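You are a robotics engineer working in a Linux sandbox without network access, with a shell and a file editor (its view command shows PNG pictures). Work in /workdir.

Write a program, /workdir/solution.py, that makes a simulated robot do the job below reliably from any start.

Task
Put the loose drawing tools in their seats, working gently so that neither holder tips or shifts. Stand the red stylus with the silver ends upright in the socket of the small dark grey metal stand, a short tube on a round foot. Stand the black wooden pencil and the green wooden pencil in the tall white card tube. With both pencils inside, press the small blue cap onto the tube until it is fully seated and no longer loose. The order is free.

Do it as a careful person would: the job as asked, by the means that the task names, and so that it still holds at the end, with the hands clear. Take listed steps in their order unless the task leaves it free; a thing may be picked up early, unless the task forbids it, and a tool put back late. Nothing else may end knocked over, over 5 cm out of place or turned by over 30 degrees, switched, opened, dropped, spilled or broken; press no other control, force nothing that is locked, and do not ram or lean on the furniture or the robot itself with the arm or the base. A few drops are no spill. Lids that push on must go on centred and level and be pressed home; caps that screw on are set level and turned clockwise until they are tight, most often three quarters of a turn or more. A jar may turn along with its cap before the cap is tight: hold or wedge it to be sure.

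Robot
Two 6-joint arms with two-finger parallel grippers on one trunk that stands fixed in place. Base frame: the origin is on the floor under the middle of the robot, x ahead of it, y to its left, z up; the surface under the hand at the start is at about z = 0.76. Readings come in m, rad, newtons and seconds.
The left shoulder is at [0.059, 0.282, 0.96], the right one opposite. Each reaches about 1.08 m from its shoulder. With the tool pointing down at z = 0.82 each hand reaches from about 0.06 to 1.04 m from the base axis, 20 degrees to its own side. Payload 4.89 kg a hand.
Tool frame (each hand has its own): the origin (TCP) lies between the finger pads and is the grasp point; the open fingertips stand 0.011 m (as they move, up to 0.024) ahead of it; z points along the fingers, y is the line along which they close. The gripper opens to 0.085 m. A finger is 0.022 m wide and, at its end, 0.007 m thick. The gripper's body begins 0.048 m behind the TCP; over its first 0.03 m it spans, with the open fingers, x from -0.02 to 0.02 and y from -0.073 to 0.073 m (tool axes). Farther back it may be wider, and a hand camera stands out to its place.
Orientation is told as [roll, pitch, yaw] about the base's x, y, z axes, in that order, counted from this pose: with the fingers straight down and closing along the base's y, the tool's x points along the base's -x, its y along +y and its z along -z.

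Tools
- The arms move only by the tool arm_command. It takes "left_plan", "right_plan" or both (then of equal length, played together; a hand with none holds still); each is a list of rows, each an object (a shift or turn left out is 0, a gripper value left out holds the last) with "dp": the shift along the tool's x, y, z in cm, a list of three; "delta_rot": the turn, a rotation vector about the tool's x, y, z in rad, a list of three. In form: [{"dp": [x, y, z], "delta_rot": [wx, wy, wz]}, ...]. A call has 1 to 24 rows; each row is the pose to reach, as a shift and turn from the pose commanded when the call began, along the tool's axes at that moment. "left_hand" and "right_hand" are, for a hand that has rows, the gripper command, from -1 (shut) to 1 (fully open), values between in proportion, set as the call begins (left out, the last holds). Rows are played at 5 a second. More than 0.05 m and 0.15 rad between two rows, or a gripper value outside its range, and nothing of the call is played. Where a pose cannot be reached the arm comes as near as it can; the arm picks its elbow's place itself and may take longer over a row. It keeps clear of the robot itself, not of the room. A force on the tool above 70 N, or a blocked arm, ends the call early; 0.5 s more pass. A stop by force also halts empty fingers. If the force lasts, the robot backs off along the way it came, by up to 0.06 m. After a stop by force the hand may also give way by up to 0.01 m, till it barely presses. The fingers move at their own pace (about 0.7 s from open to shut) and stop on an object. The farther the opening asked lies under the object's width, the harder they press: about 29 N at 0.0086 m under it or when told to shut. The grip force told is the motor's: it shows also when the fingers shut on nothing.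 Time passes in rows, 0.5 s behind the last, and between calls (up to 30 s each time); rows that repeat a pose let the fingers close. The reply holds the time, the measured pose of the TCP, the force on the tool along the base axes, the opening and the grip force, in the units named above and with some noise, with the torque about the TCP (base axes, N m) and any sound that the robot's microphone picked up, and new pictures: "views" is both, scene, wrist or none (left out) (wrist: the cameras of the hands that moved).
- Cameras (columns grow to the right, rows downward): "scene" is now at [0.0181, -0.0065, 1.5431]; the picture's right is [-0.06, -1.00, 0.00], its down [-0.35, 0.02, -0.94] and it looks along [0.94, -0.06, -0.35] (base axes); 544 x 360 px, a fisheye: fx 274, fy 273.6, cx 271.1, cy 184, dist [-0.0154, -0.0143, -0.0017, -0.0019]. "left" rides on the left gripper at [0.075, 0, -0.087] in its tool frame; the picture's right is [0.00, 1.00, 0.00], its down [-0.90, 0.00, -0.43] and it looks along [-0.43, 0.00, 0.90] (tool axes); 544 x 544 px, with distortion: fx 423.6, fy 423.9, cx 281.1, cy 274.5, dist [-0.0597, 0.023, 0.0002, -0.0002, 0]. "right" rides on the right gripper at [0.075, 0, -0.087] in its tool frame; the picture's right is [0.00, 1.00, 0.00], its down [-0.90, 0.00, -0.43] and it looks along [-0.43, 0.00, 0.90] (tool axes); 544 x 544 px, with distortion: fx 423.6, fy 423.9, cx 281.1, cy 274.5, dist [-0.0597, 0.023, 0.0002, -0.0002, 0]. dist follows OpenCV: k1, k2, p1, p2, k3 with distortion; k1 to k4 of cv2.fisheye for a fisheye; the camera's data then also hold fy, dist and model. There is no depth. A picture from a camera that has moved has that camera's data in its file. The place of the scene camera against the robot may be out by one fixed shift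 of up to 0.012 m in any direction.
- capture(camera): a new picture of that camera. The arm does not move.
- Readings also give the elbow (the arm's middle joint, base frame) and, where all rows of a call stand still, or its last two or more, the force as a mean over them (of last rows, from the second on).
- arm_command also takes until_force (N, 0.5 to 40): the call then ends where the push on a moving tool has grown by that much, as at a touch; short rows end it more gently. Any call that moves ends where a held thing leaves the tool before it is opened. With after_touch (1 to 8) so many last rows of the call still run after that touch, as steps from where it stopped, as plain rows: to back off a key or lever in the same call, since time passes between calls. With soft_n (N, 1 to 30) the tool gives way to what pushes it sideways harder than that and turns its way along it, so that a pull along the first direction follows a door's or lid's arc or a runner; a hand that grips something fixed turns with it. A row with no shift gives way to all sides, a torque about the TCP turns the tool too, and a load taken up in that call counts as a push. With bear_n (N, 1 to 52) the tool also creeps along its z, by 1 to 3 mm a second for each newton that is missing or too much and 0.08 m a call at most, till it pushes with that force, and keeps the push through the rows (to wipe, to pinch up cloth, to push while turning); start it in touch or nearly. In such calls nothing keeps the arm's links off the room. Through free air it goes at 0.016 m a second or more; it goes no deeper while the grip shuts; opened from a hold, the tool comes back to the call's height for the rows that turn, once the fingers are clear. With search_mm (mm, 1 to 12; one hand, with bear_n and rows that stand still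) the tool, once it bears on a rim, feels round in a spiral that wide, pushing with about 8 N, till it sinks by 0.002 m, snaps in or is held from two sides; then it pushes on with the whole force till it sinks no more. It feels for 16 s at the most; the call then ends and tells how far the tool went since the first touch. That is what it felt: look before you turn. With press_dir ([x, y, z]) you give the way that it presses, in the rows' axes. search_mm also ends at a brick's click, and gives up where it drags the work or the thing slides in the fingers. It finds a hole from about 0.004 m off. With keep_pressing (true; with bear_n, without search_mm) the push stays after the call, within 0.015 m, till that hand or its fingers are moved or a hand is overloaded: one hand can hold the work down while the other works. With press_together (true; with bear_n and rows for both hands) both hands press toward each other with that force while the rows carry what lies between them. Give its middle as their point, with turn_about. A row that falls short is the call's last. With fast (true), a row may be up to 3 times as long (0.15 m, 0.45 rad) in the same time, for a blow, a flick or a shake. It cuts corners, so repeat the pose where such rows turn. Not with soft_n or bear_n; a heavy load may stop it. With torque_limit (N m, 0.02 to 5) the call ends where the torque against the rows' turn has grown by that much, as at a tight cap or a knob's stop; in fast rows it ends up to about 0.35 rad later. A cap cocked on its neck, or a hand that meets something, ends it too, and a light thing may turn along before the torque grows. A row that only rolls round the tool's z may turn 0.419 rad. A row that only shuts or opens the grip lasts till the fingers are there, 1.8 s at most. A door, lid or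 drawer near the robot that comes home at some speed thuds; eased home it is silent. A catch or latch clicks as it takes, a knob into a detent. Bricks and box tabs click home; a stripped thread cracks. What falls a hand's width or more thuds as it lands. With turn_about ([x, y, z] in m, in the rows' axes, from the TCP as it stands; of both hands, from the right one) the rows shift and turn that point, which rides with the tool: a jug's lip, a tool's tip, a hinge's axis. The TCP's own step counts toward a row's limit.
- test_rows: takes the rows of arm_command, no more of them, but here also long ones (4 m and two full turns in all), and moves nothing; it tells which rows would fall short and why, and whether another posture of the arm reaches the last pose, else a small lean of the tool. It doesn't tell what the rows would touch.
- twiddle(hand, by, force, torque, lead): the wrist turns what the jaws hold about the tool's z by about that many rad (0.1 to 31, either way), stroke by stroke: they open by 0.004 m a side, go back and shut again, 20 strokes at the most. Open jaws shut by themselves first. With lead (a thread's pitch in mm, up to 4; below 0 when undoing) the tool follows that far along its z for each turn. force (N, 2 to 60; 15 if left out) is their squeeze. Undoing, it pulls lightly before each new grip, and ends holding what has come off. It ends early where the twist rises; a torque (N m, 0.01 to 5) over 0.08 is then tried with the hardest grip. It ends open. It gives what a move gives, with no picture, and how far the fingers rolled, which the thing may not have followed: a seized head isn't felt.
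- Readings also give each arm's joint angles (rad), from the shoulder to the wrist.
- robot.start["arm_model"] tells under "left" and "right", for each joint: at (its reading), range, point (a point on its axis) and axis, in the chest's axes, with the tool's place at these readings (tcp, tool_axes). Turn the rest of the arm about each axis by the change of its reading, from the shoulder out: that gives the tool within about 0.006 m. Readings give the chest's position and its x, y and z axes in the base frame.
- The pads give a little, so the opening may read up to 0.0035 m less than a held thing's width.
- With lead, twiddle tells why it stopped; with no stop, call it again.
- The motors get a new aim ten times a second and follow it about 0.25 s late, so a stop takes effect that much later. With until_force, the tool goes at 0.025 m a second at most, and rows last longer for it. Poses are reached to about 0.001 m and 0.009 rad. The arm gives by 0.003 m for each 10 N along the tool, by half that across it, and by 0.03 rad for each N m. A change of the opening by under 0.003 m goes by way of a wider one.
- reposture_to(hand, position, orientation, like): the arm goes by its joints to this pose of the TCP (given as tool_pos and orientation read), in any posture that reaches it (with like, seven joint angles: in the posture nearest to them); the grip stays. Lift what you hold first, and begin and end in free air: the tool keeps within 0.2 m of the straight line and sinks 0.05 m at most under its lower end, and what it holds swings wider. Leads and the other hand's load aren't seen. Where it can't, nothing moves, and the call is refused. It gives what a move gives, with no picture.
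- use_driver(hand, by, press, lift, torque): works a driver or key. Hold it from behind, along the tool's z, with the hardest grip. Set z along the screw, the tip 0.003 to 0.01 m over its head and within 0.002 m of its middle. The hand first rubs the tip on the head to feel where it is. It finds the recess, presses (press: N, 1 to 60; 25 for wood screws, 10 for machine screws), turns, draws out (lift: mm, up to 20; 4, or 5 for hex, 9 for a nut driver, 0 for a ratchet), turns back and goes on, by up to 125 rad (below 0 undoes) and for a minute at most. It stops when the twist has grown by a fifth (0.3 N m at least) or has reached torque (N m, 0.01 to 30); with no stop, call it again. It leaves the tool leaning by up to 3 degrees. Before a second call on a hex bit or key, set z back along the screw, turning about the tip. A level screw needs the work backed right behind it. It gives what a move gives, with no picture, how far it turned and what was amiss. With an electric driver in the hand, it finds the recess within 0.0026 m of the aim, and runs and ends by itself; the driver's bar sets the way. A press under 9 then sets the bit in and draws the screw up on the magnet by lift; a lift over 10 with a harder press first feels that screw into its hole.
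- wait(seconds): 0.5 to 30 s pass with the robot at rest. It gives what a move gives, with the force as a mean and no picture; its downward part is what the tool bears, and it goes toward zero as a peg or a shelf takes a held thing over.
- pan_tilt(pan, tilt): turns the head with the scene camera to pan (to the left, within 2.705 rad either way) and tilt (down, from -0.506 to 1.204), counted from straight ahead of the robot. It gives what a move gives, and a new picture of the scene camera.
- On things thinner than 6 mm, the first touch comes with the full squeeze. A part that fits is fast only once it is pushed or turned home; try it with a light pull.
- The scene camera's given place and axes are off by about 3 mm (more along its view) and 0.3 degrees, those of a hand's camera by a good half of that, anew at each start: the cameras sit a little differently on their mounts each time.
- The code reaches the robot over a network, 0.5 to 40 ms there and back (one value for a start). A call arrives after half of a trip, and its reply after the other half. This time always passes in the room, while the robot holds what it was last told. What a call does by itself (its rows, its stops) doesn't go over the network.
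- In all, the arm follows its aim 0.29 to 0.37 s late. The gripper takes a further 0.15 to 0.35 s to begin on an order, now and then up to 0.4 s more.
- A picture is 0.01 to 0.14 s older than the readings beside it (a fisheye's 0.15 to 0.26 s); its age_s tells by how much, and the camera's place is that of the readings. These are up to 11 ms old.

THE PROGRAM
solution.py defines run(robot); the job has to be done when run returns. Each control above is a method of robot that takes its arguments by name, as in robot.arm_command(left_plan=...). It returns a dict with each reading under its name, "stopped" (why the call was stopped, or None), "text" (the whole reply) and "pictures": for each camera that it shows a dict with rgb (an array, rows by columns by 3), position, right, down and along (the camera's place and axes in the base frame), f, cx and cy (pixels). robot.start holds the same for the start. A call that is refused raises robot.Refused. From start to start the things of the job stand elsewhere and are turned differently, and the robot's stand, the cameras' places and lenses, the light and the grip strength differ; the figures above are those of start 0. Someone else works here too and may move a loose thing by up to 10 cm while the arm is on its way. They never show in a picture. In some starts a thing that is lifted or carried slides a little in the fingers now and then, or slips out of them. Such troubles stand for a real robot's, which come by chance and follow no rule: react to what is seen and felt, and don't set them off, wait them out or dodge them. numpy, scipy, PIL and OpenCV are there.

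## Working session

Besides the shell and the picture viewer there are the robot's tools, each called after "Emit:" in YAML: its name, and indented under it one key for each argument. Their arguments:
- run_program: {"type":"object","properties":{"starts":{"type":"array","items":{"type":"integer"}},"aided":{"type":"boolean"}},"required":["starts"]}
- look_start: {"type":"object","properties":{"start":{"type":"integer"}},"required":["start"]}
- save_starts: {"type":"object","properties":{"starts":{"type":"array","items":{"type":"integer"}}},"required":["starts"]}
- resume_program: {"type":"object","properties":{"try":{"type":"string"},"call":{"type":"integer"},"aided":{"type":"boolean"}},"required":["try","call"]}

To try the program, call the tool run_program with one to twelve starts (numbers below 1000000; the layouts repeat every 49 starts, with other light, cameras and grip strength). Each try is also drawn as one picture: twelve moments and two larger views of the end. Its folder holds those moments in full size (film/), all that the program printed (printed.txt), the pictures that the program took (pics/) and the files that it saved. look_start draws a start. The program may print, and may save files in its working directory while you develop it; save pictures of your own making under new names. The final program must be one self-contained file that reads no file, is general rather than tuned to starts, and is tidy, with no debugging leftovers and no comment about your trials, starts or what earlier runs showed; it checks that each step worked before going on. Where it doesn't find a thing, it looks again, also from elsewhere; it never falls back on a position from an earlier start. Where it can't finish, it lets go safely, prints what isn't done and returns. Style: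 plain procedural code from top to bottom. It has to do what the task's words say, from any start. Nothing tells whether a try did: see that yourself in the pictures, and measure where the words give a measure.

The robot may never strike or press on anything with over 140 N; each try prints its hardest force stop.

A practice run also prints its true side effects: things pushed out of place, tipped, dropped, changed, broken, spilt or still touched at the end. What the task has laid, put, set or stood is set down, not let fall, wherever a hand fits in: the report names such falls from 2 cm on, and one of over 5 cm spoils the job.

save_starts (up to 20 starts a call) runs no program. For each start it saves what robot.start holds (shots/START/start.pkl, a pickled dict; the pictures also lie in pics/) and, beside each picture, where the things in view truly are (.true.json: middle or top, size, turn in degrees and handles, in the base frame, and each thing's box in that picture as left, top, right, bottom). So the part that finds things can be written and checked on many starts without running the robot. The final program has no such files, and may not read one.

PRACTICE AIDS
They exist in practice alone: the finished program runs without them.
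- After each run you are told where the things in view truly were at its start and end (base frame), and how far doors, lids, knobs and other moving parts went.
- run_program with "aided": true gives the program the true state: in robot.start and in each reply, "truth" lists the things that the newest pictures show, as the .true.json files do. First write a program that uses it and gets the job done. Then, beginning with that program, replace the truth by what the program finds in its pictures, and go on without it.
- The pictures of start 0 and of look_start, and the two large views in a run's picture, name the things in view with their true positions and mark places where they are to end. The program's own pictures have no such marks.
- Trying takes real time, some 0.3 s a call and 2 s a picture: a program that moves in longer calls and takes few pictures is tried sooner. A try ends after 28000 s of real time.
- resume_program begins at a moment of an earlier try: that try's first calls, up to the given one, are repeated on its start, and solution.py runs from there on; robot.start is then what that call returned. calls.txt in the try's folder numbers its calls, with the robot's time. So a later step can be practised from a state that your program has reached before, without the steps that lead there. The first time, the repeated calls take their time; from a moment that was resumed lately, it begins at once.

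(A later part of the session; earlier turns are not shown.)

View /tmp/v/top.png

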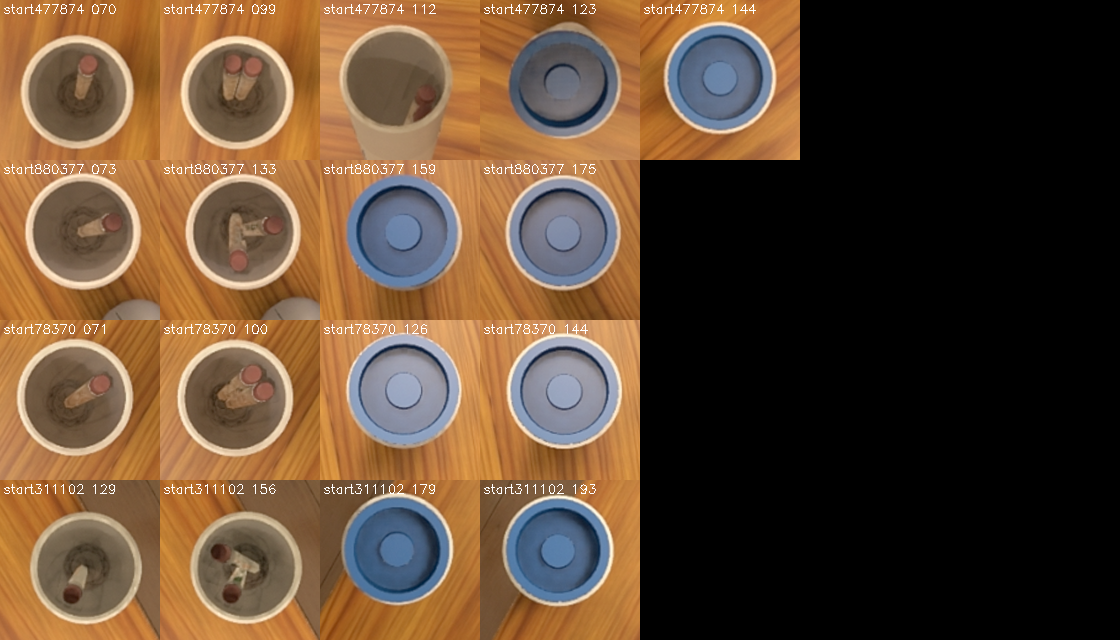

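View /workdir/runs/056_start880377/film.png

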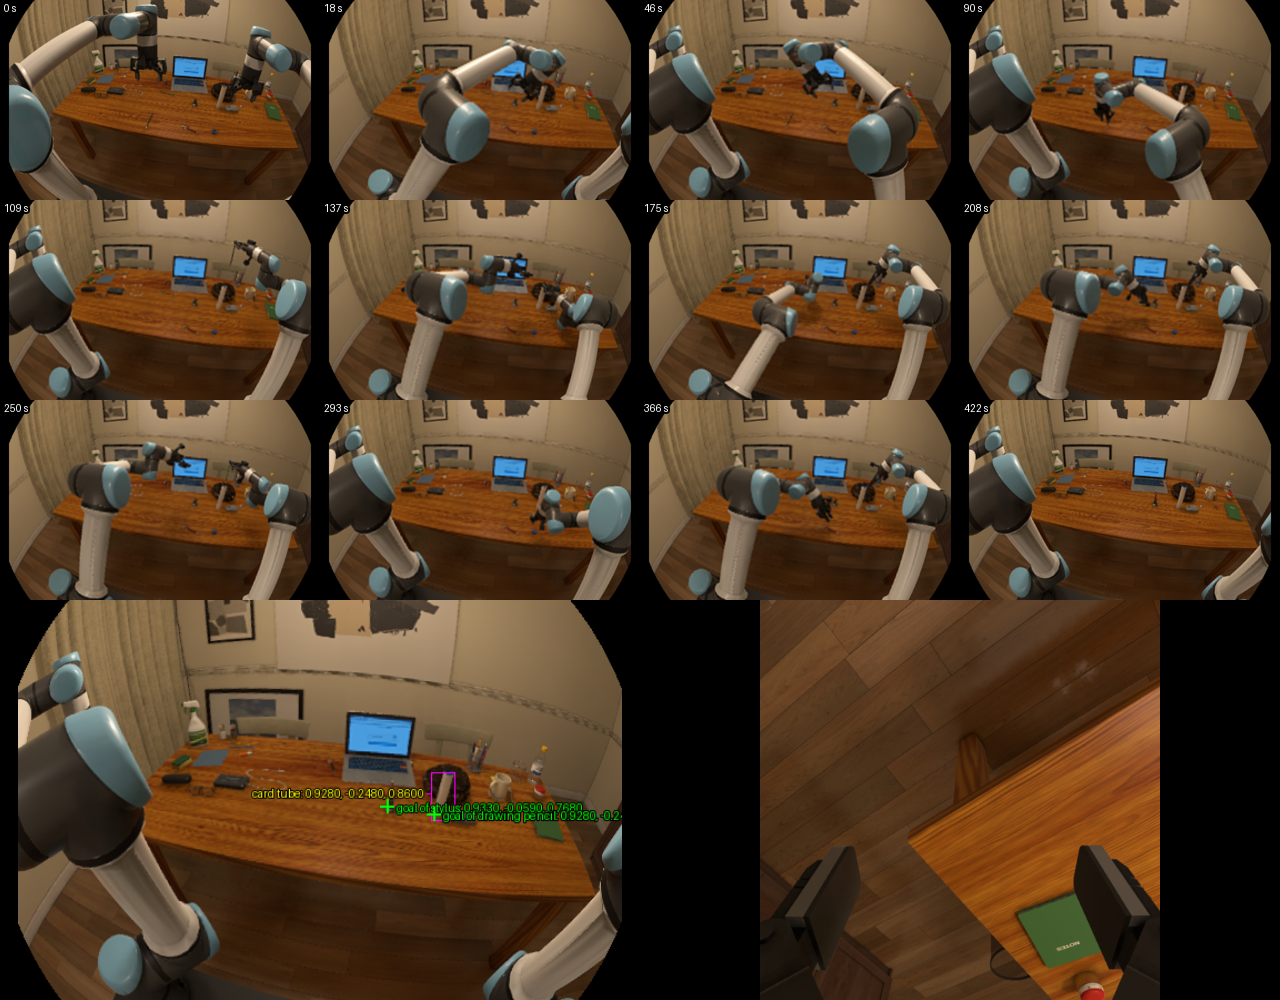

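```bash
cd /workdir/dev && cat build.sh exp.sh e_ins.sh e_way.sh; cat p9_debug.py; wc -l p*.py exp*.py; cat L.sh S.sh
```

```text
#!/bin/bash
# build.sh [debug]
cd /workdir/dev
cat p1_head.py p1b_kinds.py p3_camera.py p4_find.py p2_motion.py p5_look.py p6_plan.py p7_job.py > ../solution.py
[ -n "$1" ] && cat p9_$1.py >> ../solution.py
python3 -m py_compile ../solution.py && wc -l ../solution.py
#!/bin/bash
# exp.sh < body   : library + debug + an experiment's run
cd /workdir/dev; ./build.sh debug >/dev/null
cat >> ../solution.py <<'X'
def _see(cell, hand, *names):
    cell.robot.capture(camera=hand); tr = _S.truth.get("things", []) if isinstance(_S.truth, dict) else _S.truth
    _print("   ", [(x["name"][:4], x["centre"], x.get("tilt"), x.get("foot_top_z")) for x in tr if x["name"] in (names or ("blue cap", "card tube")) and "centre" in x])
def _begin(robot, name):
    cell, a = _resume(_Proxy(robot), "/workdir/runs/" + name)
    cell.aim = {hand: pose_of(cell, hand) for hand in SIDE}
    return cell, a
X
cat >> ../solution.py
python3 -c "import sys; sys.path.insert(0,'/workdir'); import solution"
#!/bin/bash
# e_ins.sh state along across z [press]
./exp.sh <<X
def run(robot):
    cell, (hand, rim, axes, low) = _begin(robot, "$1")
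    ok = insert_cap(cell, hand, rim + 0.001 * ($2 * low + $3 * np.cross(UP, low) + $4 * UP), axes, low)
    _print([l.split("pos")[1][:90] for l in open("moves.txt") if "insert_cap" in l]); _see(cell, hand)
    if ok and ${5:-0} and cap_is_on(cell):
        for offset, most in PRESSES:
            if not cell.snapped:
                press_cap(cell, offset, most); cap_is_on(cell); _print("press", offset, most, cell.snapped); _see(cell, hand)
X
#!/bin/bash
# e_way.sh state "ways" "offsets"
./exp.sh <<X
WAYS = {"old": CAP_WAY,
        "A": [(-0.004, 0.016, 25), (-0.004, 0.0035, 25), (-0.002, 0.0003, 25), (0.0008, -0.0012, 18), (0.0018, -0.0028, 8), (0.0015, -0.004, 0), (0, -0.004, 0)],
        "B": [(-0.005, 0.016, 30), (-0.005, 0.0045, 30), (-0.003, 0.0015, 30), (-0.001, -0.001, 22), (0.001, -0.0025, 14), (0.002, -0.0035, 6), (0.0015, -0.0045, 0), (0, -0.0045, 0)],
        "C": [(-0.004, 0.016, 25), (-0.004, 0.0035, 25), (-0.002, -0.001, 25), (0.0008, -0.0025, 18), (0.0018, -0.004, 8), (0.0015, -0.005, 0), (0, -0.005, 0)]}
def trial(cell, hand, rim, axes, low, WAY):
    load = cell.load[hand]
    high, dipped, *steps = (cap_pose(load, axes, rim, low, *step) for step in WAY)
    glide(cell, hand, high, 0.008)
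    trim(cell, hand, high, load.point, 0.0008)
    if glide(cell, hand, trimmed(cell, hand, high, dipped), 0.002, until_force=TOUCH):
        return "rim"
    trim(cell, hand, dipped, load.point, 0.0008)
    way = [cell.aim[hand]] + [trimmed(cell, hand, dipped, step) for step in steps]
    s = play(cell, hand, paced(way, 0.0014), until_force=PLUG_FORCE)
    play(cell, hand, [cell.aim[hand]] * 3)
    f = cell.reply[hand + "_force"]
    p = pose_of(cell, hand)
    b = points_along(carried(p, load), 2)[1]
    return "%s tips %.1f bottom %s F %s" % ("STOP" if s else "    ", 1000 * (fingertip_height(p, 0.0345) - 0.96), np.round(1000 * (b - cell.things["tube"].point), 1), f)
def run(robot):
    cell, (hand, rim, axes, low) = _begin(robot, "$1")
    home = cell.aim[hand]
    for off in $3:
        measure_cap(cell, hand); rim = cell.things["tube"].point
        _print("off", off, "load", np.round(1000 * cell.load[hand].point, 1), "rim", np.round(rim[:2], 4))
        for w in $2:
            r = trial(cell, hand, rim + 0.001 * (off[0] * low + off[1] * np.cross(UP, low) + off[2] * UP), axes, low, WAYS[w])
            _print("  ", w, r)
            glide(cell, hand, shifted(cell.aim[hand], 0.018 * UP), 0.003)
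        glide(cell, hand, home, 0.012)
    _see(cell, hand)
X


# ================================================================ development only
import time as _time, pickle as _pickle, traceback as _tb
np.set_printoptions(precision=4, suppress=True, linewidth=200)
_S = SimpleNamespace(cell=None, n=0, truth=[], k=0)
_print = print
def _file(*a, name="log.txt"):
    with open(name, "a") as f: _print(*a, file=f)
def print(*a): _print(*[str(x)[:150] for x in a]); _file(*a)
def _log(*a): _file("[%d t=%.0f]" % (_S.n, _S.cell.reply.get("time", 0) if _S.cell else 0), *a)
def _th(t): return "None" if t is None else "pt %s ax %s sc %.2f" % (t.point, np.round(t.axis, 3), t.score)
def _kind(k): return next(n for n, v in KINDS.items() if v is k)
class _Proxy:
    def __init__(s, r): s.r, s.start, s.Refused = r, r.start, r.Refused
    def __getattr__(s, name):
        f = getattr(s.r, name)
        def call(**kw):
            _S.n += 1
            out = f(**kw)
            if out.get("truth"): _S.truth = out["truth"]
            if name == "arm_command" and (out["stopped"] or out.get("heard")):
                h = "left" if "left_plan" in kw else "right"
                _log("   stop:", out["stopped"], "| heard:", out.get("heard"), h, out[h + "_tool_pos"], "F", out[h + "_force"], "w", out[h + "_grip_width"])
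            return out
        return call
def _truth(*names):
    tr = _S.truth.get("things", []) if isinstance(_S.truth, dict) else _S.truth
    for t in tr:
        if t["name"] in names and "centre" in t:
            _file("        truth", t["name"], t["centre"], "yaw", t["yaw"], "tilt", t.get("tilt"), t.get("foot_top_z"))
_TN = {"tube": "card tube", "stand": "stylus stand", "black pencil": "drawing pencil", "green pencil": "drawing pencil", "cap": "blue cap", "stylus": "stylus"}
def _wrap(name, before=None, after=None):
    f = globals()[name]
    def g(*a, **k):
        if a and isinstance(a[0], SimpleNamespace) and hasattr(a[0], "robot"): _S.cell = a[0]
        if before: before(*a, **k)
        t0 = _time.process_time()
        r = f(*a, **k)
        if after: after(r, _time.process_time() - t0, *a, **k)
        return r
    globals()[name] = g
def _show(c): return np.clip(np.nan_to_num(np.exp(c + np.log([178, 100, 38])) - 8), 0, 255).astype(np.uint8)[..., ::-1].copy()
def _crop(view, thing, probes, half, size=400):
    mid = thing.point - thing.axis * min(thing.kind.length / 2, 0.01 if thing.kind.shape == "round" else 1)
    c = pixels(view, mid); r = max(half * view.focus[0] / np.linalg.norm(view.place - mid), 20); zoom = size / (2 * r)
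    M = np.array([[zoom, 0, size / 2 - zoom * c[0]], [0, zoom, size / 2 - zoom * c[1]]])
    im = cv2.warpAffine(_show(view.colours), M, (size, size), flags=cv2.INTER_CUBIC)
    a = unit(np.cross(thing.axis, view.place - thing.point + 1e-6)); F = np.array([a, np.cross(a, thing.axis), -thing.axis])
    for n, w, e, o in probes:
        for m in (1, -1):
            for p in pixels(view, thing.point + (e * [m, 1, 1]) @ F):
                p = M @ [*p, 1]
                if np.abs(p).max() < 5000: cv2.circle(im, tuple(np.round(p * 4).astype(int).tolist()), 4, (0, 255, 0), -1, cv2.LINE_AA, 2)
    return im
def _save(tag, ims):
    _S.k += 1
    for im in ims: cv2.putText(im, "%d %s" % (_S.n, tag), (4, 16), 0, 0.55, (255, 255, 255), 2)
    cv2.imwrite("dbg_%02d_%s.png" % (_S.k, tag), np.hstack(ims))
def _after_find(r, dt, views, kind, area, least=0.45):
    _log("  find", _kind(kind), _th(r), "mid", None if r is None else middle_of(r), "%.1fs" % dt)
    if len(views) == 1 and views[0].focus[0] < 1000: _truth(_TN[_kind(kind)])
_wrap("find", after=_after_find)
def _after_rod(r, dt, own, other, pose, load):
    l = in_tool(pose, r)
    _log("  held rod", _th(r), "mid", middle_of(r), "| load", l.point, np.round(l.axis, 3), "was", load.point, np.round(load.axis, 3), "%.1fs" % dt)
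    _truth(_TN[_kind(load.kind)])
    _save("rod", [_crop(v, r, r.kind.flanks + r.kind.ends, 0.62 * r.kind.length) for v in (own, other)])
_wrap("fit_held_rod", after=_after_rod)
def _after_cap(r, dt, own, pose, load):
    l = in_tool(pose, r)
    _log("  held cap", _th(r), "| load", l.point, np.round(l.axis, 3), "was", load.point, np.round(load.axis, 3), "%.1fs" % dt); _truth("blue cap", "card tube")
    _save("cap", [_crop(own, r, CAP.edges, 0.05)])
_wrap("fit_held_cap", after=_after_cap)
_wrap("fit_mouth", after=lambda r, dt, view, holder: _log("  mouth", view.hand, _th(r)))
_wrap("touch_table", before=lambda cell, hand: setattr(_S, "z", cell.mounts[hand][8]),
      after=lambda r, dt, cell, hand: _log("  touch", hand, "z shift %.4f -> %.4f" % (_S.z, cell.mounts[hand][8]), "eye %.4f" % cell.mounts[hand][2]))
_wrap("press_cap", after=lambda r, dt, cell, offset, most: _log("  pressed", offset, most, cell.snapped))
class _P(_pickle.Pickler):
    def persistent_id(s, o):
        if isinstance(o, _Proxy): return "robot"
        return next((n for n, v in KINDS.items() if v is o), None) if isinstance(o, SimpleNamespace) else None
def _dump(name, obj):
    import gzip
    with gzip.open(name, "wb", compresslevel=1) as f: _P(f).dump(obj)
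def _undump(name, robot=None):
    import gzip
    u = _pickle.Unpickler(gzip.open(name)); u.persistent_load = lambda n: robot if n == "robot" else KINDS[n]
    return u.load()
def _state(tag, cell, *a):
    c = SimpleNamespace(**vars(cell)); c.reply = {k: v for k, v in cell.reply.items() if k != "pictures"}
    _dump("state_%d_%s.gz" % (_S.n, tag), (c, a))
def _resume(robot, name):
    cell, a = _undump(name, robot); cell.reply = robot.start; _S.cell = cell; cell.surveys = getattr(cell, "surveys", 1); cell.tried = getattr(cell, "tried", [])
    return cell, a
def _case(tag, own, other, *a):
    vs = [SimpleNamespace(**{**vars(v), "colours": v.colours.astype(np.float16)}) for v in (own, other)]
    _dump("case_%d_%s.gz" % (_S.n, tag), (vs, a, _S.truth))
_wrap("insert_cap", before=lambda cell, *a: _state("insert", cell, *a))
_wrap("put_in_place", before=lambda cell, name, *a: _state(name.split()[0], cell))
_wrap("fit_held_rod", before=lambda *a: _case("rod", *a))
_wrap("fit_held_cap", before=lambda v, *a: _case("cap", v, v, *a))
def _after_play(r, dt, cell, hand, poses, opening=None, **k):
    p, a = pose_of(cell, hand); q, b = cell.aim[hand]
    _file(_S.n, hand, len(poses), "pos", p, "err", np.round(1000 * (p - q), 1), "rot %.3f" % Rotation.from_matrix(b.T @ a).magnitude(),
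          "F", cell.reply[hand + "_force"], "w", opening_of(cell, hand), "STOP" if r else "", _tb.extract_stack()[-3].name, name="moves.txt")
_wrap("play", after=_after_play)
def _after_er(r, dt, view, tube):
    _log("  erasers", np.round(r, 4).tolist(), "tube", _th(tube)); _save("erasers", [_crop(view, tube, TUBE.edges[:2], 0.035)])
_wrap("find_erasers", after=_after_er)
_wrap("pick", before=lambda cell, name, grip: _log("PICK", name, grip.hand, grip.pose[0], "z", np.round(grip.pose[1][:, 2], 2), "cost %.2f" % grip.cost),
      after=lambda r, dt, cell, name, grip: _log("  picked w=%.4f" % opening_of(cell, grip.hand), _th(grip.load)))
_wrap("lay_down", before=lambda cell, name, hand, pose: _log("LAY", name, hand, pose[0]))
_wrap("let_go", before=lambda cell, hand, *a: _log("  let go at", pose_of(cell, hand)[0], "F", cell.reply[hand + "_force"], "w", opening_of(cell, hand)))
_wrap("bring_over", after=lambda r, dt, cell, name, hand: _log("  over", r[0][0], "z", np.round(r[0][1][:, 2], 2), "w", opening_of(cell, hand)))
_wrap("seek", before=lambda cell, name: None if name in cell.things else _log("SEEK", name, cell.last_seen.get(name)))
_wrap("survey", before=lambda cell: _log("SURVEY"), after=lambda r, dt, cell: _log("  surveyed %.0fs cpu, edge %.3f" % (dt, cell.desk_edge), cell.mounts))
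def _after_map(r, dt, cell, desk):
    im = _show(desk.colours); im[cell.room == 0] = im[cell.room == 0] // 2 + np.uint8([0, 0, 120]); cv2.imwrite("dbg_map%d.png" % _S.n, im[::-1, ::-1])
_wrap("map_desk", after=_after_map)
for _n in ("pencil_is_in", "cap_is_on", "stylus_stands"):
    _wrap(_n, after=lambda r, dt, cell, name={"cap_is_on": "cap", "stylus_stands": "stylus"}.get(_n), _n=_n: (_log("CHECK", _n, name, r, _th(cell.things.get("tube" if name == "cap" else name))), name == "cap" and _truth("blue cap", "card tube")))
_wrap("park", before=lambda cell, hand: _log("  park", hand))
_run = run
def run(robot):
    try:
        _run(_Proxy(robot))
    except Exception:
        _print(_tb.format_exc()[-300:]); _file(_tb.format_exc())
    _log("end")
  266 p1_head.py
   77 p1b_kinds.py
  212 p2_motion.py
  115 p3_camera.py
  167 p4_find.py
  171 p5_look.py
  223 p6_plan.py
  314 p7_job.py
  130 p9_debug.py
   38 exp2.py
   28 exp2run.py
   23 exp3run.py
   35 exp4run.py
   53 exp5run.py
    8 exp6run.py
 1860 total
#!/bin/bash
# L.sh run [from-pattern] [lines]
f=/workdir/runs/$1/log.txt; [ -f $f ] || f=/workdir/runs/$1/printed.txt
sed -e 's/stopped in row \([0-9]*\) ([a-z]* hand): the force on the tool changed by as much as was asked; the commanded pose now lies on the row.s line, as far along as the tool got/touch row \1/' -e 's/ \+/ /g' -e 's/ax \[0. 0. 1.\] //' $f | grep -v " park \|truth stylus \[1\.1" | awk -v p="${2:-.}" -v n=${3:-60} '$0~p{f=1} f&&c++<n'
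#!/bin/bash
# S.sh runprefix : end state summary from debug logs
for d in /workdir/runs/$1_*; do
 echo "$(basename $d): cap $(grep -A2 'CHECK cap_is_on' $d/log.txt | grep 'truth blue' | tail -1 | sed 's/.*cap //; s/yaw.*tilt/tilt/') first $(grep -A2 'CHECK cap_is_on' $d/log.txt | grep 'truth blue' | head -1 | sed 's/.*cap \[[^,]*,[^,]*,//; s/\] yaw.*tilt/ t/; s/\[.*//') presses $(grep -c pressed $d/log.txt) snapF $(grep 'heard: snap' $d/log.txt | sed 's/.*F \[[^,]*,[^,]*, //; s/\].*//' | tr '\n' ' ') picks $(grep -c PICK $d/log.txt) surveys $(grep -c SURVEY $d/log.txt) capsc $(grep 'held cap' $d/log.txt | sed 's/.* sc //; s/ .*//' | tr '\n' ' ') mouth $(grep -A3 'held cap' $d/log.txt | grep mouth | sed 's/.* sc //' | tr '\n' ' ')"
done
```

```bash
cd /workdir/dev && ./build.sh debug
```

```text
1675 ../solution.py
```

Emit:
run_program:
  starts: [377765,311102,259633,478025,459186,945678]
  aided: true

```text
start 377765: the program ran to its end; ended at 501 s after 216 calls; force stops 0; side effects: none; picture: runs/057_start377765/film.png
truly, at the start (base frame, m): stylus middle [0.582, -0.009, 0.765], turned -82.0 degrees; stylus stand top [0.962, -0.003, 0.768], turned -153.0 degrees; drawing pencil middle [0.777, 0.506, 0.764], turned -20.0 degrees; pencil tube top [0.798, -0.144, 0.764], turned 115.0 degrees; drawing pencil middle [0.901, 0.211, 0.764], turned -160.0 degrees; card tube middle [0.798, -0.144, 0.86], turned 115.0 degrees; blue cap middle [0.62, -0.2, 0.765], turned -90.0 degrees
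truly, at the end (base frame, m): stylus middle [0.967, -0.002, 0.829], turned -3.0 degrees; stylus stand top [0.962, -0.003, 0.768], turned -153.0 degrees; pencil tube top [0.798, -0.144, 0.764], turned 115.0 degrees; card tube middle [0.798, -0.144, 0.86], turned 115.0 degrees
truly, parts that move: trackpad slides from 0 (shut) to 1 (open) mm: -0 at the start, -0 to -0 on the way, -0 at the end; left arrow key slides from 0 (shut) to 1 (open) mm: -0 at the start, -0 to -0 on the way, -0 at the end; down arrow key slides from 0 (shut) to 1 (open) mm: -0 at the start, -0 to -0 on the way, -0 at the end; right arrow key slides from 0 (shut) to 1 (open) mm: -0 at the start, -0 to -0 on the way, -0 at the end; right ctrl key slides from 0 (shut) to 1 (open) mm: -0 at the start, -0 to -0 on the way, -0 at the end; menu key slides from 0 (shut) to 1 (open) mm: -0 at the start, -0 to -0 on the way, -0 at the end; laptop lid turns from 0 (shut) to 105 (open) degrees: 95.7 at the start, 95.7 to 95.7 on the way, 95.7 at the end; left ctrl key slides from 0 (shut) to 1 (open) mm: -0 at the start, -0 to -0 on the way, -0 at the end
Trouble: the fingers stand 0.2 mm apart: they don't hold the green pencil.
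Trouble: the fingers stand 0.2 mm apart: they don't hold the green pencil.
Trouble: the fingers stand 0.0 mm apart: they don't hold the green pencil.
All four things are seated.

start 311102: the program ran to its end; ended at 399 s after 164 calls; force stops 0; side effects: none; picture: runs/057_start311102/film.png
truly, at the start (base frame, m): stylus middle [0.733, -0.081, 0.765], turned -105.0 degrees; stylus stand top [0.965, 0.13, 0.768], turned 4.0 degrees; drawing pencil middle [0.875, 0.205, 0.764], turned -64.0 degrees; pencil tube top [0.544, -0.41, 0.764], turned -89.0 degrees; drawing pencil middle [0.643, 0.226, 0.764], turned 79.0 degrees; card tube middle [0.544, -0.41, 0.86], turned -89.0 degrees; blue cap middle [0.62, -0.25, 0.765], turned -90.0 degrees
truly, at the end (base frame, m): stylus middle [0.969, 0.131, 0.829], turned -23.0 degrees; stylus stand top [0.965, 0.13, 0.768], turned 4.0 degrees; pencil tube top [0.54, -0.406, 0.764], turned -89.0 degrees; card tube middle [0.54, -0.406, 0.86], turned -89.0 degrees; blue cap middle [0.54, -0.406, 0.957], turned 1.0 degrees
truly, parts that move: trackpad slides from 0 (shut) to 1 (open) mm: -0 at the start, -0 to -0 on the way, -0 at the end; left ctrl key slides from 0 (shut) to 1 (open) mm: -0 at the start, -0 to -0 on the way, -0 at the end; fn key slides from 0 (shut) to 1 (open) mm: -0 at the start, -0 to -0 on the way, -0 at the end; left shift key slides from 0 (shut) to 1 (open) mm: -0 at the start, -0 to -0 on the way, -0 at the end; laptop lid turns from 0 (shut) to 105 (open) degrees: 95.7 at the start, 95.7 to 95.7 on the way, 95.7 at the end; left alt key slides from 0 (shut) to 1 (open) mm: -0 at the start, -0 to -0 on the way, -0 at the end; caps lock key slides from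 0 (shut) to 1 (open) mm: -0 at the start, -0 to -0 on the way, -0 at the end; letter z key slides from 0 (shut) to 1 (open) mm: -0 at the start, -0 to -0 on the way, -0 at the end
Trouble: the fingers stand 0.0 mm apart: they don't hold the black pencil.
Trouble: the fingers stand 0.1 mm apart: they don't hold the green pencil.
Trouble: the left arm was stopped on its way (stopped in row 8 (left hand): the held thing left the tool).
All four things are seated.

start 259633: the program ran to its end; ended at 404 s after 164 calls; force stops 0; side effects: none; picture: runs/057_start259633/film.png
truly, at the start (base frame, m): stylus middle [0.794, -0.079, 0.765], turned -8.0 degrees; stylus stand top [0.789, 0.145, 0.768], turned 74.0 degrees; drawing pencil middle [0.561, 0.38, 0.764], turned 129.0 degrees; pencil tube top [0.745, 0.007, 0.764], turned 127.0 degrees; drawing pencil middle [0.679, 0.381, 0.764], turned 98.0 degrees; card tube middle [0.745, 0.007, 0.86], turned 127.0 degrees; blue cap middle [0.57, -0.2, 0.765], turned -90.0 degrees; stylus stand middle [0.789, 0.145, 0.785], turned 74.0 degrees
truly, at the end (base frame, m): stylus middle [0.792, 0.149, 0.829], turned 47.0 degrees; stylus stand top [0.789, 0.145, 0.768], turned 74.0 degrees; pencil tube top [0.743, 0.006, 0.764], turned 126.0 degrees; card tube middle [0.743, 0.006, 0.86], turned 126.0 degrees
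truly, parts that move: trackpad slides from 0 (shut) to 1 (open) mm: -0 at the start, -0 to -0 on the way, -0 at the end; left alt key slides from 0 (shut) to 1 (open) mm: -0 at the start, -0 to -0 on the way, -0 at the end; space bar slides from 0 (shut) to 1 (open) mm: -0 at the start, -0 to -0 on the way, -0 at the end; fn key slides from 0 (shut) to 1 (open) mm: -0 at the start, -0 to -0 on the way, -0 at the end; left ctrl key slides from 0 (shut) to 1 (open) mm: -0 at the start, -0 to -0 on the way, -0 at the end; right alt key slides from 0 (shut) to 1 (open) mm: -0 at the start, -0 to -0 on the way, -0 at the end; menu key slides from 0 (shut) to 1 (open) mm: -0 at the start, -0 to -0 on the way, -0 at the end; letter c key slides from 0 (shut) to 1 (open) mm: -0 at the start, -0 to -0 on the way, -0 at the end
All four things are seated.

start 478025: the program ran to its end; ended at 440 s after 181 calls; force stops 0; side effects: none; picture: runs/057_start478025/film.png
truly, at the start (base frame, m): stylus middle [0.572, -0.086, 0.765], turned -165.0 degrees; stylus stand top [0.635, 0.137, 0.768], turned -4.0 degrees; drawing pencil middle [0.581, 0.486, 0.764], turned 141.0 degrees; pencil tube top [0.739, -0.27, 0.764], turned 80.0 degrees; drawing pencil middle [0.799, 0.346, 0.764], turned 136.0 degrees; card tube middle [0.739, -0.27, 0.86], turned 80.0 degrees; blue cap middle [0.62, -0.2, 0.765], turned -90.0 degrees; stylus stand middle [0.635, 0.137, 0.785], turned -4.0 degrees
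truly, at the end (base frame, m): stylus middle [0.64, 0.137, 0.829], turned -28.0 degrees; stylus stand top [0.635, 0.137, 0.768], turned -4.0 degrees; pencil tube top [0.739, -0.271, 0.764], turned 81.0 degrees; card tube middle [0.739, -0.271, 0.86], turned 81.0 degrees
truly, parts that move: trackpad slides from 0 (shut) to 1 (open) mm: -0 at the start, -0 to -0 on the way, -0 at the end; space bar slides from 0 (shut) to 1 (open) mm: -0 at the start, -0 to -0 on the way, -0 at the end
Trouble: the fingers stand 0.3 mm apart: they don't hold the black pencil.
All four things are seated.

start 459186: the program ran to its end; ended at 397 s after 162 calls; force stops 0; side effects: none; picture: runs/057_start459186/film.png
truly, at the start (base frame, m): stylus middle [0.723, 0.175, 0.765], turned 99.0 degrees; stylus stand top [0.789, 0.072, 0.768], turned -99.0 degrees; drawing pencil middle [0.611, 0.025, 0.764], turned 110.0 degrees; pencil tube top [0.549, -0.276, 0.764], turned -83.0 degrees; drawing pencil middle [0.593, 0.315, 0.764], turned 124.0 degrees; card tube middle [0.549, -0.276, 0.86], turned -83.0 degrees; blue cap middle [0.62, -0.3, 0.765], turned -90.0 degrees; stylus stand middle [0.789, 0.072, 0.785], turned -99.0 degrees
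truly, at the end (base frame, m): stylus middle [0.794, 0.073, 0.829], turned 7.0 degrees; stylus stand top [0.789, 0.072, 0.768], turned -99.0 degrees; pencil tube top [0.548, -0.275, 0.764], turned -84.0 degrees; card tube middle [0.548, -0.275, 0.86], turned -84.0 degrees
truly, parts that move: trackpad slides from 0 (shut) to 1 (open) mm: -0 at the start, -0 to -0 on the way, -0 at the end; space bar slides from 0 (shut) to 1 (open) mm: -0 at the start, -0 to -0 on the way, -0 at the end; left ctrl key slides from 0 (shut) to 1 (open) mm: -0 at the start, -0 to -0 on the way, -0 at the end; fn key slides from 0 (shut) to 1 (open) mm: -0 at the start, -0 to -0 on the way, -0 at the end; left alt key slides from 0 (shut) to 1 (open) mm: -0 at the start, -0 to -0 on the way, -0 at the end; left shift key slides from 0 (shut) to 1 (open) mm: -0 at the start, -0 to -0 on the way, -0 at the end; letter z key slides from 0 (shut) to 1 (open) mm: -0 at the start, -0 to -0 on the way, -0 at the end; caps lock key slides from 0 (shut) to 1 (open) mm: -0 at the start, -0 to -0 on the way, -0 at the end
Trouble: the fingers stand 0.1 mm apart: they don't hold the black pencil.
Trouble: the left arm was stopped on its way (stopped in row 8 (left hand): the held thing left the tool).
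All four things are seated.

start 945678: the program ran to its end; ended at 417 s after 177 calls; force stops 0; side effects: none; picture: runs/057_start945678/film.png
truly, at the start (base frame, m): stylus middle [0.854, -0.146, 0.765], turned 146.0 degrees; stylus stand top [0.959, -0.011, 0.768], turned -106.0 degrees; drawing pencil middle [0.759, 0.491, 0.764], turned -98.0 degrees; pencil tube top [0.763, -0.169, 0.764], turned -180.0 degrees; drawing pencil middle [0.672, 0.118, 0.764], turned -48.0 degrees; card tube middle [0.763, -0.169, 0.86], turned -180.0 degrees; blue cap middle [0.67, -0.25, 0.765], turned -90.0 degrees
truly, at the end (base frame, m): stylus middle [0.962, -0.008, 0.829], turned 47.0 degrees; stylus stand top [0.959, -0.011, 0.768], turned -106.0 degrees; pencil tube top [0.762, -0.169, 0.764], turned -179.0 degrees; card tube middle [0.762, -0.169, 0.86], turned -179.0 degrees
truly, parts that move: trackpad slides from 0 (shut) to 1 (open) mm: -0 at the start, -0 to -0 on the way, -0 at the end; space bar slides from 0 (shut) to 1 (open) mm: -0 at the start, -0 to -0 on the way, -0 at the end; laptop lid turns from 0 (shut) to 105 (open) degrees: 95.7 at the start, 95.7 to 95.7 on the way, 95.7 at the end; left alt key slides from 0 (shut) to 1 (open) mm: -0 at the start, -0 to -0 on the way, -0 at the end; fn key slides from 0 (shut) to 1 (open) mm: -0 at the start, -0 to -0 on the way, -0 at the end; letter z key slides from 0 (shut) to 1 (open) mm: -0 at the start, -0 to -0 on the way, -0 at the end; letter x key slides from 0 (shut) to 1 (open) mm: -0 at the start, -0 to -0 on the way, -0 at the end; letter c key slides from 0 (shut) to 1 (open) mm: -0 at the start, -0 to -0 on the way, -0 at the end
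Trouble: the fingers stand 0.0 mm apart: they don't hold the black pencil.
All four things are seated.
```

```bash
cd /workdir/runs && for s in 377765 311102 478025 459186 945678; do echo "== $s"; grep -E "PICK|picked|Trouble|touch |held thing|LAY" 057_start$s/log.txt | sed 's/  */ /g' | cut -c1-170 | grep -v "touch row\|force on the tool"; done
```

```text
== 377765
[30 t=52] PICK black pencil left [0.7012 0.5344 0.7849] z [ 0. 0. -1.] cost 1.44
[35 t=86] touch left z shift 0.0007 -> -0.0002 eye 0.0001
[38 t=92] picked w=0.0078 pt [0.1664 0. 0.02 ] ax [ 1. -0. 0.] sc 1.00
[55 t=140] PICK green pencil left [0.9062 0.2128 0.7849] z [ 0. 0. -1.] cost 0.08
[60 t=156] touch left z shift -0.0002 -> -0.0003 eye 0.0001
[63 t=161] picked w=0.0077 pt [0.0899 0. 0.0198] ax [ 1. 0. -0.002] sc 1.00
[63 t=161] LAY green pencil left [0.686 0.0466 0.7849]
[73 t=187] PICK green pencil left [ 0.685 -0.0299 0.7849] z [ 0. 0. -1.] cost 1.44
[78 t=198] touch left z shift -0.0003 -> -0.0005 eye -0.0001
[81 t=201] stop: stopped in row 10 (left hand): the held thing left the tool; the commanded pose is now the measured one | heard: None left [0.6852, -0.0307, 0.8529] F [-
Trouble: the fingers stand 0.2 mm apart: they don't hold the green pencil.
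[83 t=207] PICK green pencil left [ 0.6842 -0.0388 0.7849] z [ 0. 0. -1.] cost 2.74
[88 t=218] touch left z shift -0.0005 -> -0.0003 eye 0.0000
Trouble: the fingers stand 0.2 mm apart: they don't hold the green pencil.
[95 t=230] PICK green pencil left [ 0.776 -0.0008 0.7849] z [ 0. 0. -1.] cost 0.08
[100 t=245] touch left z shift -0.0003 -> -0.0004 eye -0.0001
[103 t=251] picked w=0.0072 pt [ 0.0901 -0. 0.0201] ax [ 1. -0. 0.002] sc 1.00
[103 t=251] LAY green pencil left [0.686 0.0534 0.7849]
[112 t=275] PICK green pencil left [0.6845 0.1298 0.7849] z [ 0. 0. -1.] cost 1.44
[116 t=284] touch left z shift -0.0004 -> -0.0003 eye 0.0000
Trouble: the fingers stand 0.0 mm apart: they don't hold the green pencil.
[121 t=293] PICK green pencil left [0.6868 0.1415 0.7849] z [ 0. 0. -1.] cost 2.74
[126 t=304] touch left z shift -0.0003 -> -0.0001 eye 0.0002
[129 t=310] picked w=0.0078 pt [0.1658 0. 0.0204] ax [1. 0. 0.002] sc 1.00
[146 t=354] PICK cap right [ 0.619 -0.1998 0.7871] z [ 0. 0. -1.] cost 0.09
[151 t=369] touch right z shift 0.0010 -> -0.0003 eye 0.0012
[156 t=377] picked w=0.0343 pt [-0.0006 -0. 0.0167] ax [-0. -0. -1.] sc 1.00
[187 t=433] PICK stylus left [ 0.5822 -0.0243 0.7856] z [-0.1 0.7 -0.71] cost 1.80
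[194 t=452] touch left z shift -0.0001 -> -0.0002 eye 0.0001
[197 t=458] picked w=0.0093 pt [0.0383 0. 0.0672] ax [ 0.706 -0. 0.708] sc 1.00
== 311102
[30 t=52] PICK black pencil left [0.8408 0.2777 0.7849] z [ 0. 0. -1.] cost 1.43
[34 t=86] touch left z shift 0.0016 -> -0.0000 eye 0.0018
[37 t=90] stop: stopped in row 10 (left hand): the held thing left the tool; the commanded pose is now the measured one | heard: None left [0.8405, 0.2781, 0.8523] F [0.7
Trouble: the fingers stand 0.0 mm apart: they don't hold the black pencil.
[39 t=96] PICK black pencil left [0.8392 0.2814 0.7849] z [ 0. 0. -1.] cost 2.73
[43 t=106] touch left z shift -0.0000 -> -0.0003 eye 0.0016
[46 t=112] picked w=0.0077 pt [0.167 0. 0.0208] ax [ 1. -0. 0.004] sc 1.00
[62 t=159] PICK green pencil left [0.6276 0.1476 0.7849] z [ 0. 0. -1.] cost 1.43
[66 t=171] touch left z shift -0.0003 -> -0.0002 eye 0.0017
[69 t=174] stop: stopped in row 9 (left hand): the held thing left the tool; the commanded pose is now the measured one | heard: None left [0.6287, 0.1485, 0.8466] F [-0.
Trouble: the fingers stand 0.1 mm apart: they don't hold the green pencil.
[71 t=180] PICK green pencil left [0.6297 0.1474 0.7849] z [ 0. 0. -1.] cost 2.73
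[75 t=190] touch left z shift -0.0002 -> -0.0002 eye 0.0017
[78 t=195] picked w=0.0076 pt [0.1674 0. 0.0202] ax [ 1. 0. -0.] sc 1.00
[80 t=200] stop: stopped in row 8 (left hand): the held thing left the tool; the commanded pose is now the measured one | heard: None left [0.7057, -0.0343, 0.9464] F [0.
Trouble: the left arm was stopped on its way (stopped in row 8 (left hand): the held thing left the tool).
[82 t=205] PICK green pencil left [0.6688 0.092 0.7849] z [ 0. 0. -1.] cost 1.43
[88 t=216] touch left z shift -0.0002 -> -0.0003 eye 0.0016
[91 t=222] picked w=0.0078 pt [0.1677 0. 0.0207] ax [1. 0. 0.004] sc 1.00
[107 t=265] PICK cap right [ 0.622 -0.2494 0.7885] z [-0.26 -0.22 -0.94] cost 1.27
[112 t=282] touch right z shift 0.0003 -> -0.0002 eye -0.0054
[116 t=289] picked w=0.0338 pt [ 0.0059 -0. 0.0169] ax [-0.344 -0. -0.939] sc 1.00
[139 t=338] PICK stylus left [ 0.7275 -0.0926 0.7856] z [ 0.27 0.65 -0.71] cost 3.97
[146 t=354] touch left z shift -0.0003 -> -0.0001 eye 0.0017
[149 t=359] picked w=0.0092 pt [ 0.0373 -0. 0.0667] ax [ 0.701 -0. 0.713] sc 1.00
== 478025
[30 t=52] PICK black pencil left [0.6427 0.4359 0.7849] z [ 0. 0. -1.] cost 1.54
[34 t=85] touch left z shift 0.0028 -> -0.0001 eye 0.0009
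Trouble: the fingers stand 0.3 mm apart: they don't hold the black pencil.
[75 t=159] PICK black pencil left [0.6672 0.3723 0.7849] z [ 0. 0. -1.] cost 1.54
[79 t=187] touch left z shift -0.0001 -> -0.0003 eye 0.0007
[82 t=193] picked w=0.0076 pt [0.1669 0. 0.0199] ax [1. 0. 0.] sc 1.00
[98 t=241] PICK green pencil left [0.8562 0.2889 0.7849] z [ 0. 0. -1.] cost 1.54
[102 t=253] touch left z shift -0.0003 -> -0.0003 eye 0.0008
[105 t=258] picked w=0.0078 pt [0.1671 0. 0.0199] ax [ 1. 0. -0.] sc 1.00
[123 t=308] PICK cap right [ 0.622 -0.2012 0.7871] z [ 0. 0. -1.] cost 0.03
[128 t=323] touch right z shift -0.0009 -> -0.0003 eye -0.0012
[132 t=330] picked w=0.0343 pt [0.0002 0. 0.0165] ax [-0.005 -0. -1. ] sc 1.00
[156 t=379] PICK stylus left [ 0.5574 -0.0885 0.7856] z [ 0.68 0.18 -0.71] cost 1.94
[162 t=394] touch left z shift -0.0003 -> -0.0001 eye 0.0009
[165 t=400] picked w=0.0090 pt [ 0.0386 -0. 0.0676] ax [ 0.706 -0. 0.708] sc 1.00
== 459186
[30 t=52] PICK black pencil left [ 0.6379 -0.0511 0.7849] z [ 0. 0. -1.] cost 1.46
[35 t=87] touch left z shift 0.0003 -> -0.0001 eye 0.0005
[38 t=90] stop: stopped in row 10 (left hand): the held thing left the tool; the commanded pose is now the measured one | heard: None left [0.6385, -0.05, 0.8529] F [-0.4
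Trouble: the fingers stand 0.1 mm apart: they don't hold the black pencil.
[42 t=103] PICK black pencil left [ 0.6365 -0.0594 0.7849] z [ 0. 0. -1.] cost 2.76
[48 t=122] touch left z shift -0.0001 -> -0.0002 eye 0.0004
[51 t=128] picked w=0.0077 pt [0.1671 0. 0.0203] ax [1. 0. 0.002] sc 1.00
[52 t=128] stop: stopped in row 8 (left hand): the held thing left the tool; the commanded pose is now the measured one | heard: None left [0.6434, -0.1057, 0.9852] F [0.
Trouble: the left arm was stopped on its way (stopped in row 8 (left hand): the held thing left the tool).
[54 t=134] PICK black pencil left [ 0.6452 -0.0797 0.7849] z [ 0. 0. -1.] cost 1.46
[60 t=146] touch left z shift -0.0002 -> -0.0002 eye 0.0004
[63 t=152] picked w=0.0077 pt [0.1677 0. 0.0196] ax [ 1. -0. -0.002] sc 1.00
[80 t=196] PICK green pencil left [0.6363 0.2474 0.7849] z [ 0. 0. -1.] cost 1.46
[84 t=207] touch left z shift -0.0002 -> -0.0002 eye 0.0003
[87 t=213] picked w=0.0076 pt [ 0.1674 -0. 0.0195] ax [ 1. -0. -0.003] sc 1.00
[103 t=259] PICK cap right [ 0.618 -0.3016 0.7885] z [-0.17 0.3 -0.94] cost 1.71
[108 t=274] touch right z shift 0.0012 -> 0.0000 eye -0.0034
[112 t=281] picked w=0.0345 pt [0.0057 0. 0.0181] ax [-0.337 -0. -0.941] sc 1.00
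[137 t=336] PICK stylus left [0.7223 0.1888 0.7856] z [ 0.11 -0.7 -0.71] cost 1.89
[142 t=349] touch left z shift -0.0002 -> -0.0002 eye 0.0004
[145 t=355] picked w=0.0092 pt [0.0385 0. 0.0675] ax [ 0.705 -0. 0.71 ] sc 1.00
== 945678
[30 t=52] PICK black pencil left [0.7701 0.5743 0.7849] z [ 0. 0. -1.] cost 1.45
[34 t=84] touch left z shift 0.0008 -> -0.0002 eye -0.0002
Trouble: the fingers stand 0.0 mm apart: they don't hold the black pencil.
[41 t=96] PICK black pencil left [0.718 0.5349 0.7849] z [ 0. 0. -1.] cost 1.45
[45 t=106] touch left z shift -0.0002 -> -0.0003 eye -0.0003
[48 t=112] picked w=0.0075 pt [0.1671 0. 0.0202] ax [ 1. -0. 0.002] sc 1.00
[65 t=158] PICK green pencil left [0.6184 0.1782 0.7849] z [ 0. 0. -1.] cost 1.45
[70 t=171] touch left z shift -0.0003 -> 0.0000 eye 0.0000
[73 t=176] picked w=0.0078 pt [ 0.1657 -0. 0.0206] ax [ 1. -0. 0.002] sc 1.00
[90 t=226] PICK cap right [ 0.67 -0.2496 0.7871] z [ 0. 0. -1.] cost 0.07
[95 t=241] touch right z shift 0.0004 -> -0.0002 eye -0.0019
[100 t=250] picked w=0.0343 pt [0.0006 0. 0.0173] ax [-0.003 -0. -1. ] sc 1.00
[130 t=306] PICK stylus right [ 0.8519 -0.1396 0.7872] z [-0.28 0.19 -0.94] cost 1.38
[136 t=322] touch right z shift -0.0002 -> -0.0002 eye -0.0018
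[139 t=328] picked w=0.0092 pt [-0.069 0. -0.0015] ax [-0.941 -0. -0.337] sc 1.00
[139 t=328] LAY stylus right [0.686 0.0546 0.7872]
[147 t=348] PICK stylus left [0.6831 0.0609 0.7856] z [ 0.01 -0.71 -0.71] cost 1.80
[154 t=364] touch left z shift 0.0000 -> -0.0003 eye -0.0003
[157 t=369] picked w=0.0093 pt [ 0.0379 -0. 0.0667] ax [ 0.706 -0. 0.708] sc 1.00
```

```bash
cd /workdir/runs && ../dev/L.sh 057_start311102 "PICK cap" 40 | cut -c1-220; grep -E "insert_cap|press_cap|let_go" 057_start311102/moves.txt | sed 's/  */ /g' | cut -c1-170 | tail -22
```

```text
[107 t=265] PICK cap right [ 0.622 -0.2494 0.7885] z [-0.26 -0.22 -0.94] cost 1.27
[110 t=275] find cap pt [ 0.6206 -0.2499 0.77 ] sc 0.73 mid [ 0.6206 -0.2499 0.765 ] 0.1s
 truth blue cap [0.62, -0.25, 0.765] yaw -90.0 tilt 0 [0.76, 0.77]
[112 t=278] stop: touch row 17 | heard: None right [0.6191, -0.2493, 0.784] F [0.2, 0.3, 0.7] w 0.0463
[112 t=282] touch right z shift 0.0003 -> -0.0002 eye -0.0054
[116 t=289] picked w=0.0338 pt [ 0.0059 -0. 0.0169] ax [-0.344 -0. -0.939] sc 1.00
[117 t=295] over [ 0.5626 -0.4263 1.0379] z [ 0.24 -0.24 -0.94] w 0.0338
[118 t=295] held cap pt [ 0.5609 -0.4251 1.0207] ax [ 0. -0.003 1. ] sc 0.51 | load [ 0.0077 -0.0002 0.0158] [-0.344 0. -0.939] was [ 0.0059 -0. 0.0169] [-0.344 -0. -0.939] 1.3s
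 truth card tube [0.544, -0.41, 0.86] yaw -89.0 tilt 0 [0.76, 0.96]
 truth blue cap [0.56, -0.425, 1.016] yaw 4.0 tilt 0 [1.01, 1.021]
[118 t=295] mouth right pt [ 0.5451 -0.4094 0.96 ] sc 0.44
[121 t=306] let go at [ 0.5457 -0.41 0.9848] F [0.3, -0.1, 1.5] w 0.0338
[126 t=315] CHECK cap_is_on cap True pt [ 0.5413 -0.4056 0.96 ] sc 1.00
 truth card tube [0.54, -0.406, 0.86] yaw -89.0 tilt 0 [0.76, 0.96]
 truth blue cap [0.54, -0.406, 0.958] yaw 1.0 tilt 0 [0.953, 0.963]
[131 t=322] stop: touch row 21 | heard: None right [0.5405, -0.4074, 0.9857] F [0.4, -0.1, 1.8] w 0.0001
[135 t=330] stop: None | heard: snap right [0.5406, -0.407, 0.9843] F [-0.8, -0.2, 9.4] w 0.0001
[137 t=336] pressed (0, 0) 17 True
[139 t=338] CHECK cap_is_on cap True pt [ 0.5415 -0.4058 0.96 ] sc 1.00
 truth card tube [0.54, -0.406, 0.86] yaw -89.0 tilt 0 [0.76, 0.96]
 truth blue cap [0.54, -0.406, 0.957] yaw 1.0 tilt 0 [0.952, 0.962]
[139 t=338] PICK stylus left [ 0.7275 -0.0926 0.7856] z [ 0.27 0.65 -0.71] cost 3.97
[142 t=346] find stylus pt [ 0.7471 -0.0225 0.7645] ax [0.258 0.966 0. ] sc 0.84 mid [ 0.7315 -0.081 0.7645] 0.2s
 truth stylus [0.733, -0.081, 0.765] yaw -105.0 tilt 3 [0.76, 0.77]
[146 t=350] stop: touch row 15 | heard: None left [0.7275, -0.094, 0.7844] F [-0.3, 1.1, 0.6] w 0.0287
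[146 t=354] touch left z shift -0.0003 -> -0.0001 eye 0.0017
[149 t=359] picked w=0.0092 pt [ 0.0373 -0. 0.0667] ax [ 0.701 -0. 0.713] sc 1.00
[150 t=365] over [0.9564 0.1481 0.9017] z [ 0.35 -0.61 -0.71] w 0.0092
[153 t=371] find stand pt [0.9661 0.1307 0.81 ] sc 0.78 mid [0.9661 0.1307 0.785 ] 0.2s
 truth stylus stand [0.965, 0.13, 0.785] yaw 4.0 tilt 0 [0.76, 0.81]
[153 t=371] mouth left pt [0.9649 0.1325 0.81 ] sc 0.51
[153 t=371] mouth right pt [0.966 0.1307 0.81 ] sc 0.58
[153 t=371] held rod pt [0.9687 0.1352 0.8295] ax [ 0.015 0.003 -1. ] sc 0.55 mid [0.9678 0.135 0.8899] | load [0.0387 0.0015 0.0666] [0.695 0.008 0.719] was [ 0.0373 -0. 0.0667] [ 0.701 -0. 0.713] 0.4s
 truth stylus [0.97, 0.134, 0.889] yaw -131.0 tilt 90 [0.828, 0.95]
[156 t=374] stop: touch row 16 | heard: None left [0.9562, 0.1474, 0.8439] F [0.4, 0.2, 1.2] w 0.0092
[156 t=378] let go at [0.9555 0.1482 0.8438] F [0.4, 0.2, 1.2] w 0.0092
[163 t=393] CHECK stylus_stands stylus True pt [0.9658 0.133 0.77 ] ax [-0.01 -0.006 -1. ] sc 0.59
All four things are seated.
[164 t=399] end
121 right 19 pos [ 0.5457 -0.41 0.9848] err [-0.8 0.5 0.3] rot 0.005 F [0.3, -0.1, 1.5] w 0.0338 insert_cap
132 right 2 pos [ 0.5425 -0.408 0.9854] err [ 0.1 -0.4 1. ] rot 0.002 F [-0.1, 0.2, 2.8] w 0.0001 press_cap
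133 right 2 pos [ 0.5427 -0.4082 0.9852] err [ 0.3 -0.6 1.8] rot 0.002 F [-0.1, 0.1, 6.0] w 0.0001 press_cap
134 right 2 pos [ 0.543 -0.4084 0.985 ] err [ 0.6 -0.8 2.6] rot 0.002 F [0.4, -0.4, 8.4] w 0.0001 press_cap
135 right 2 pos [ 0.5426 -0.4075 0.9841] err [0.2 0.1 2.7] rot 0.002 F [-0.8, -0.2, 9.4] w 0.0001 press_cap
```

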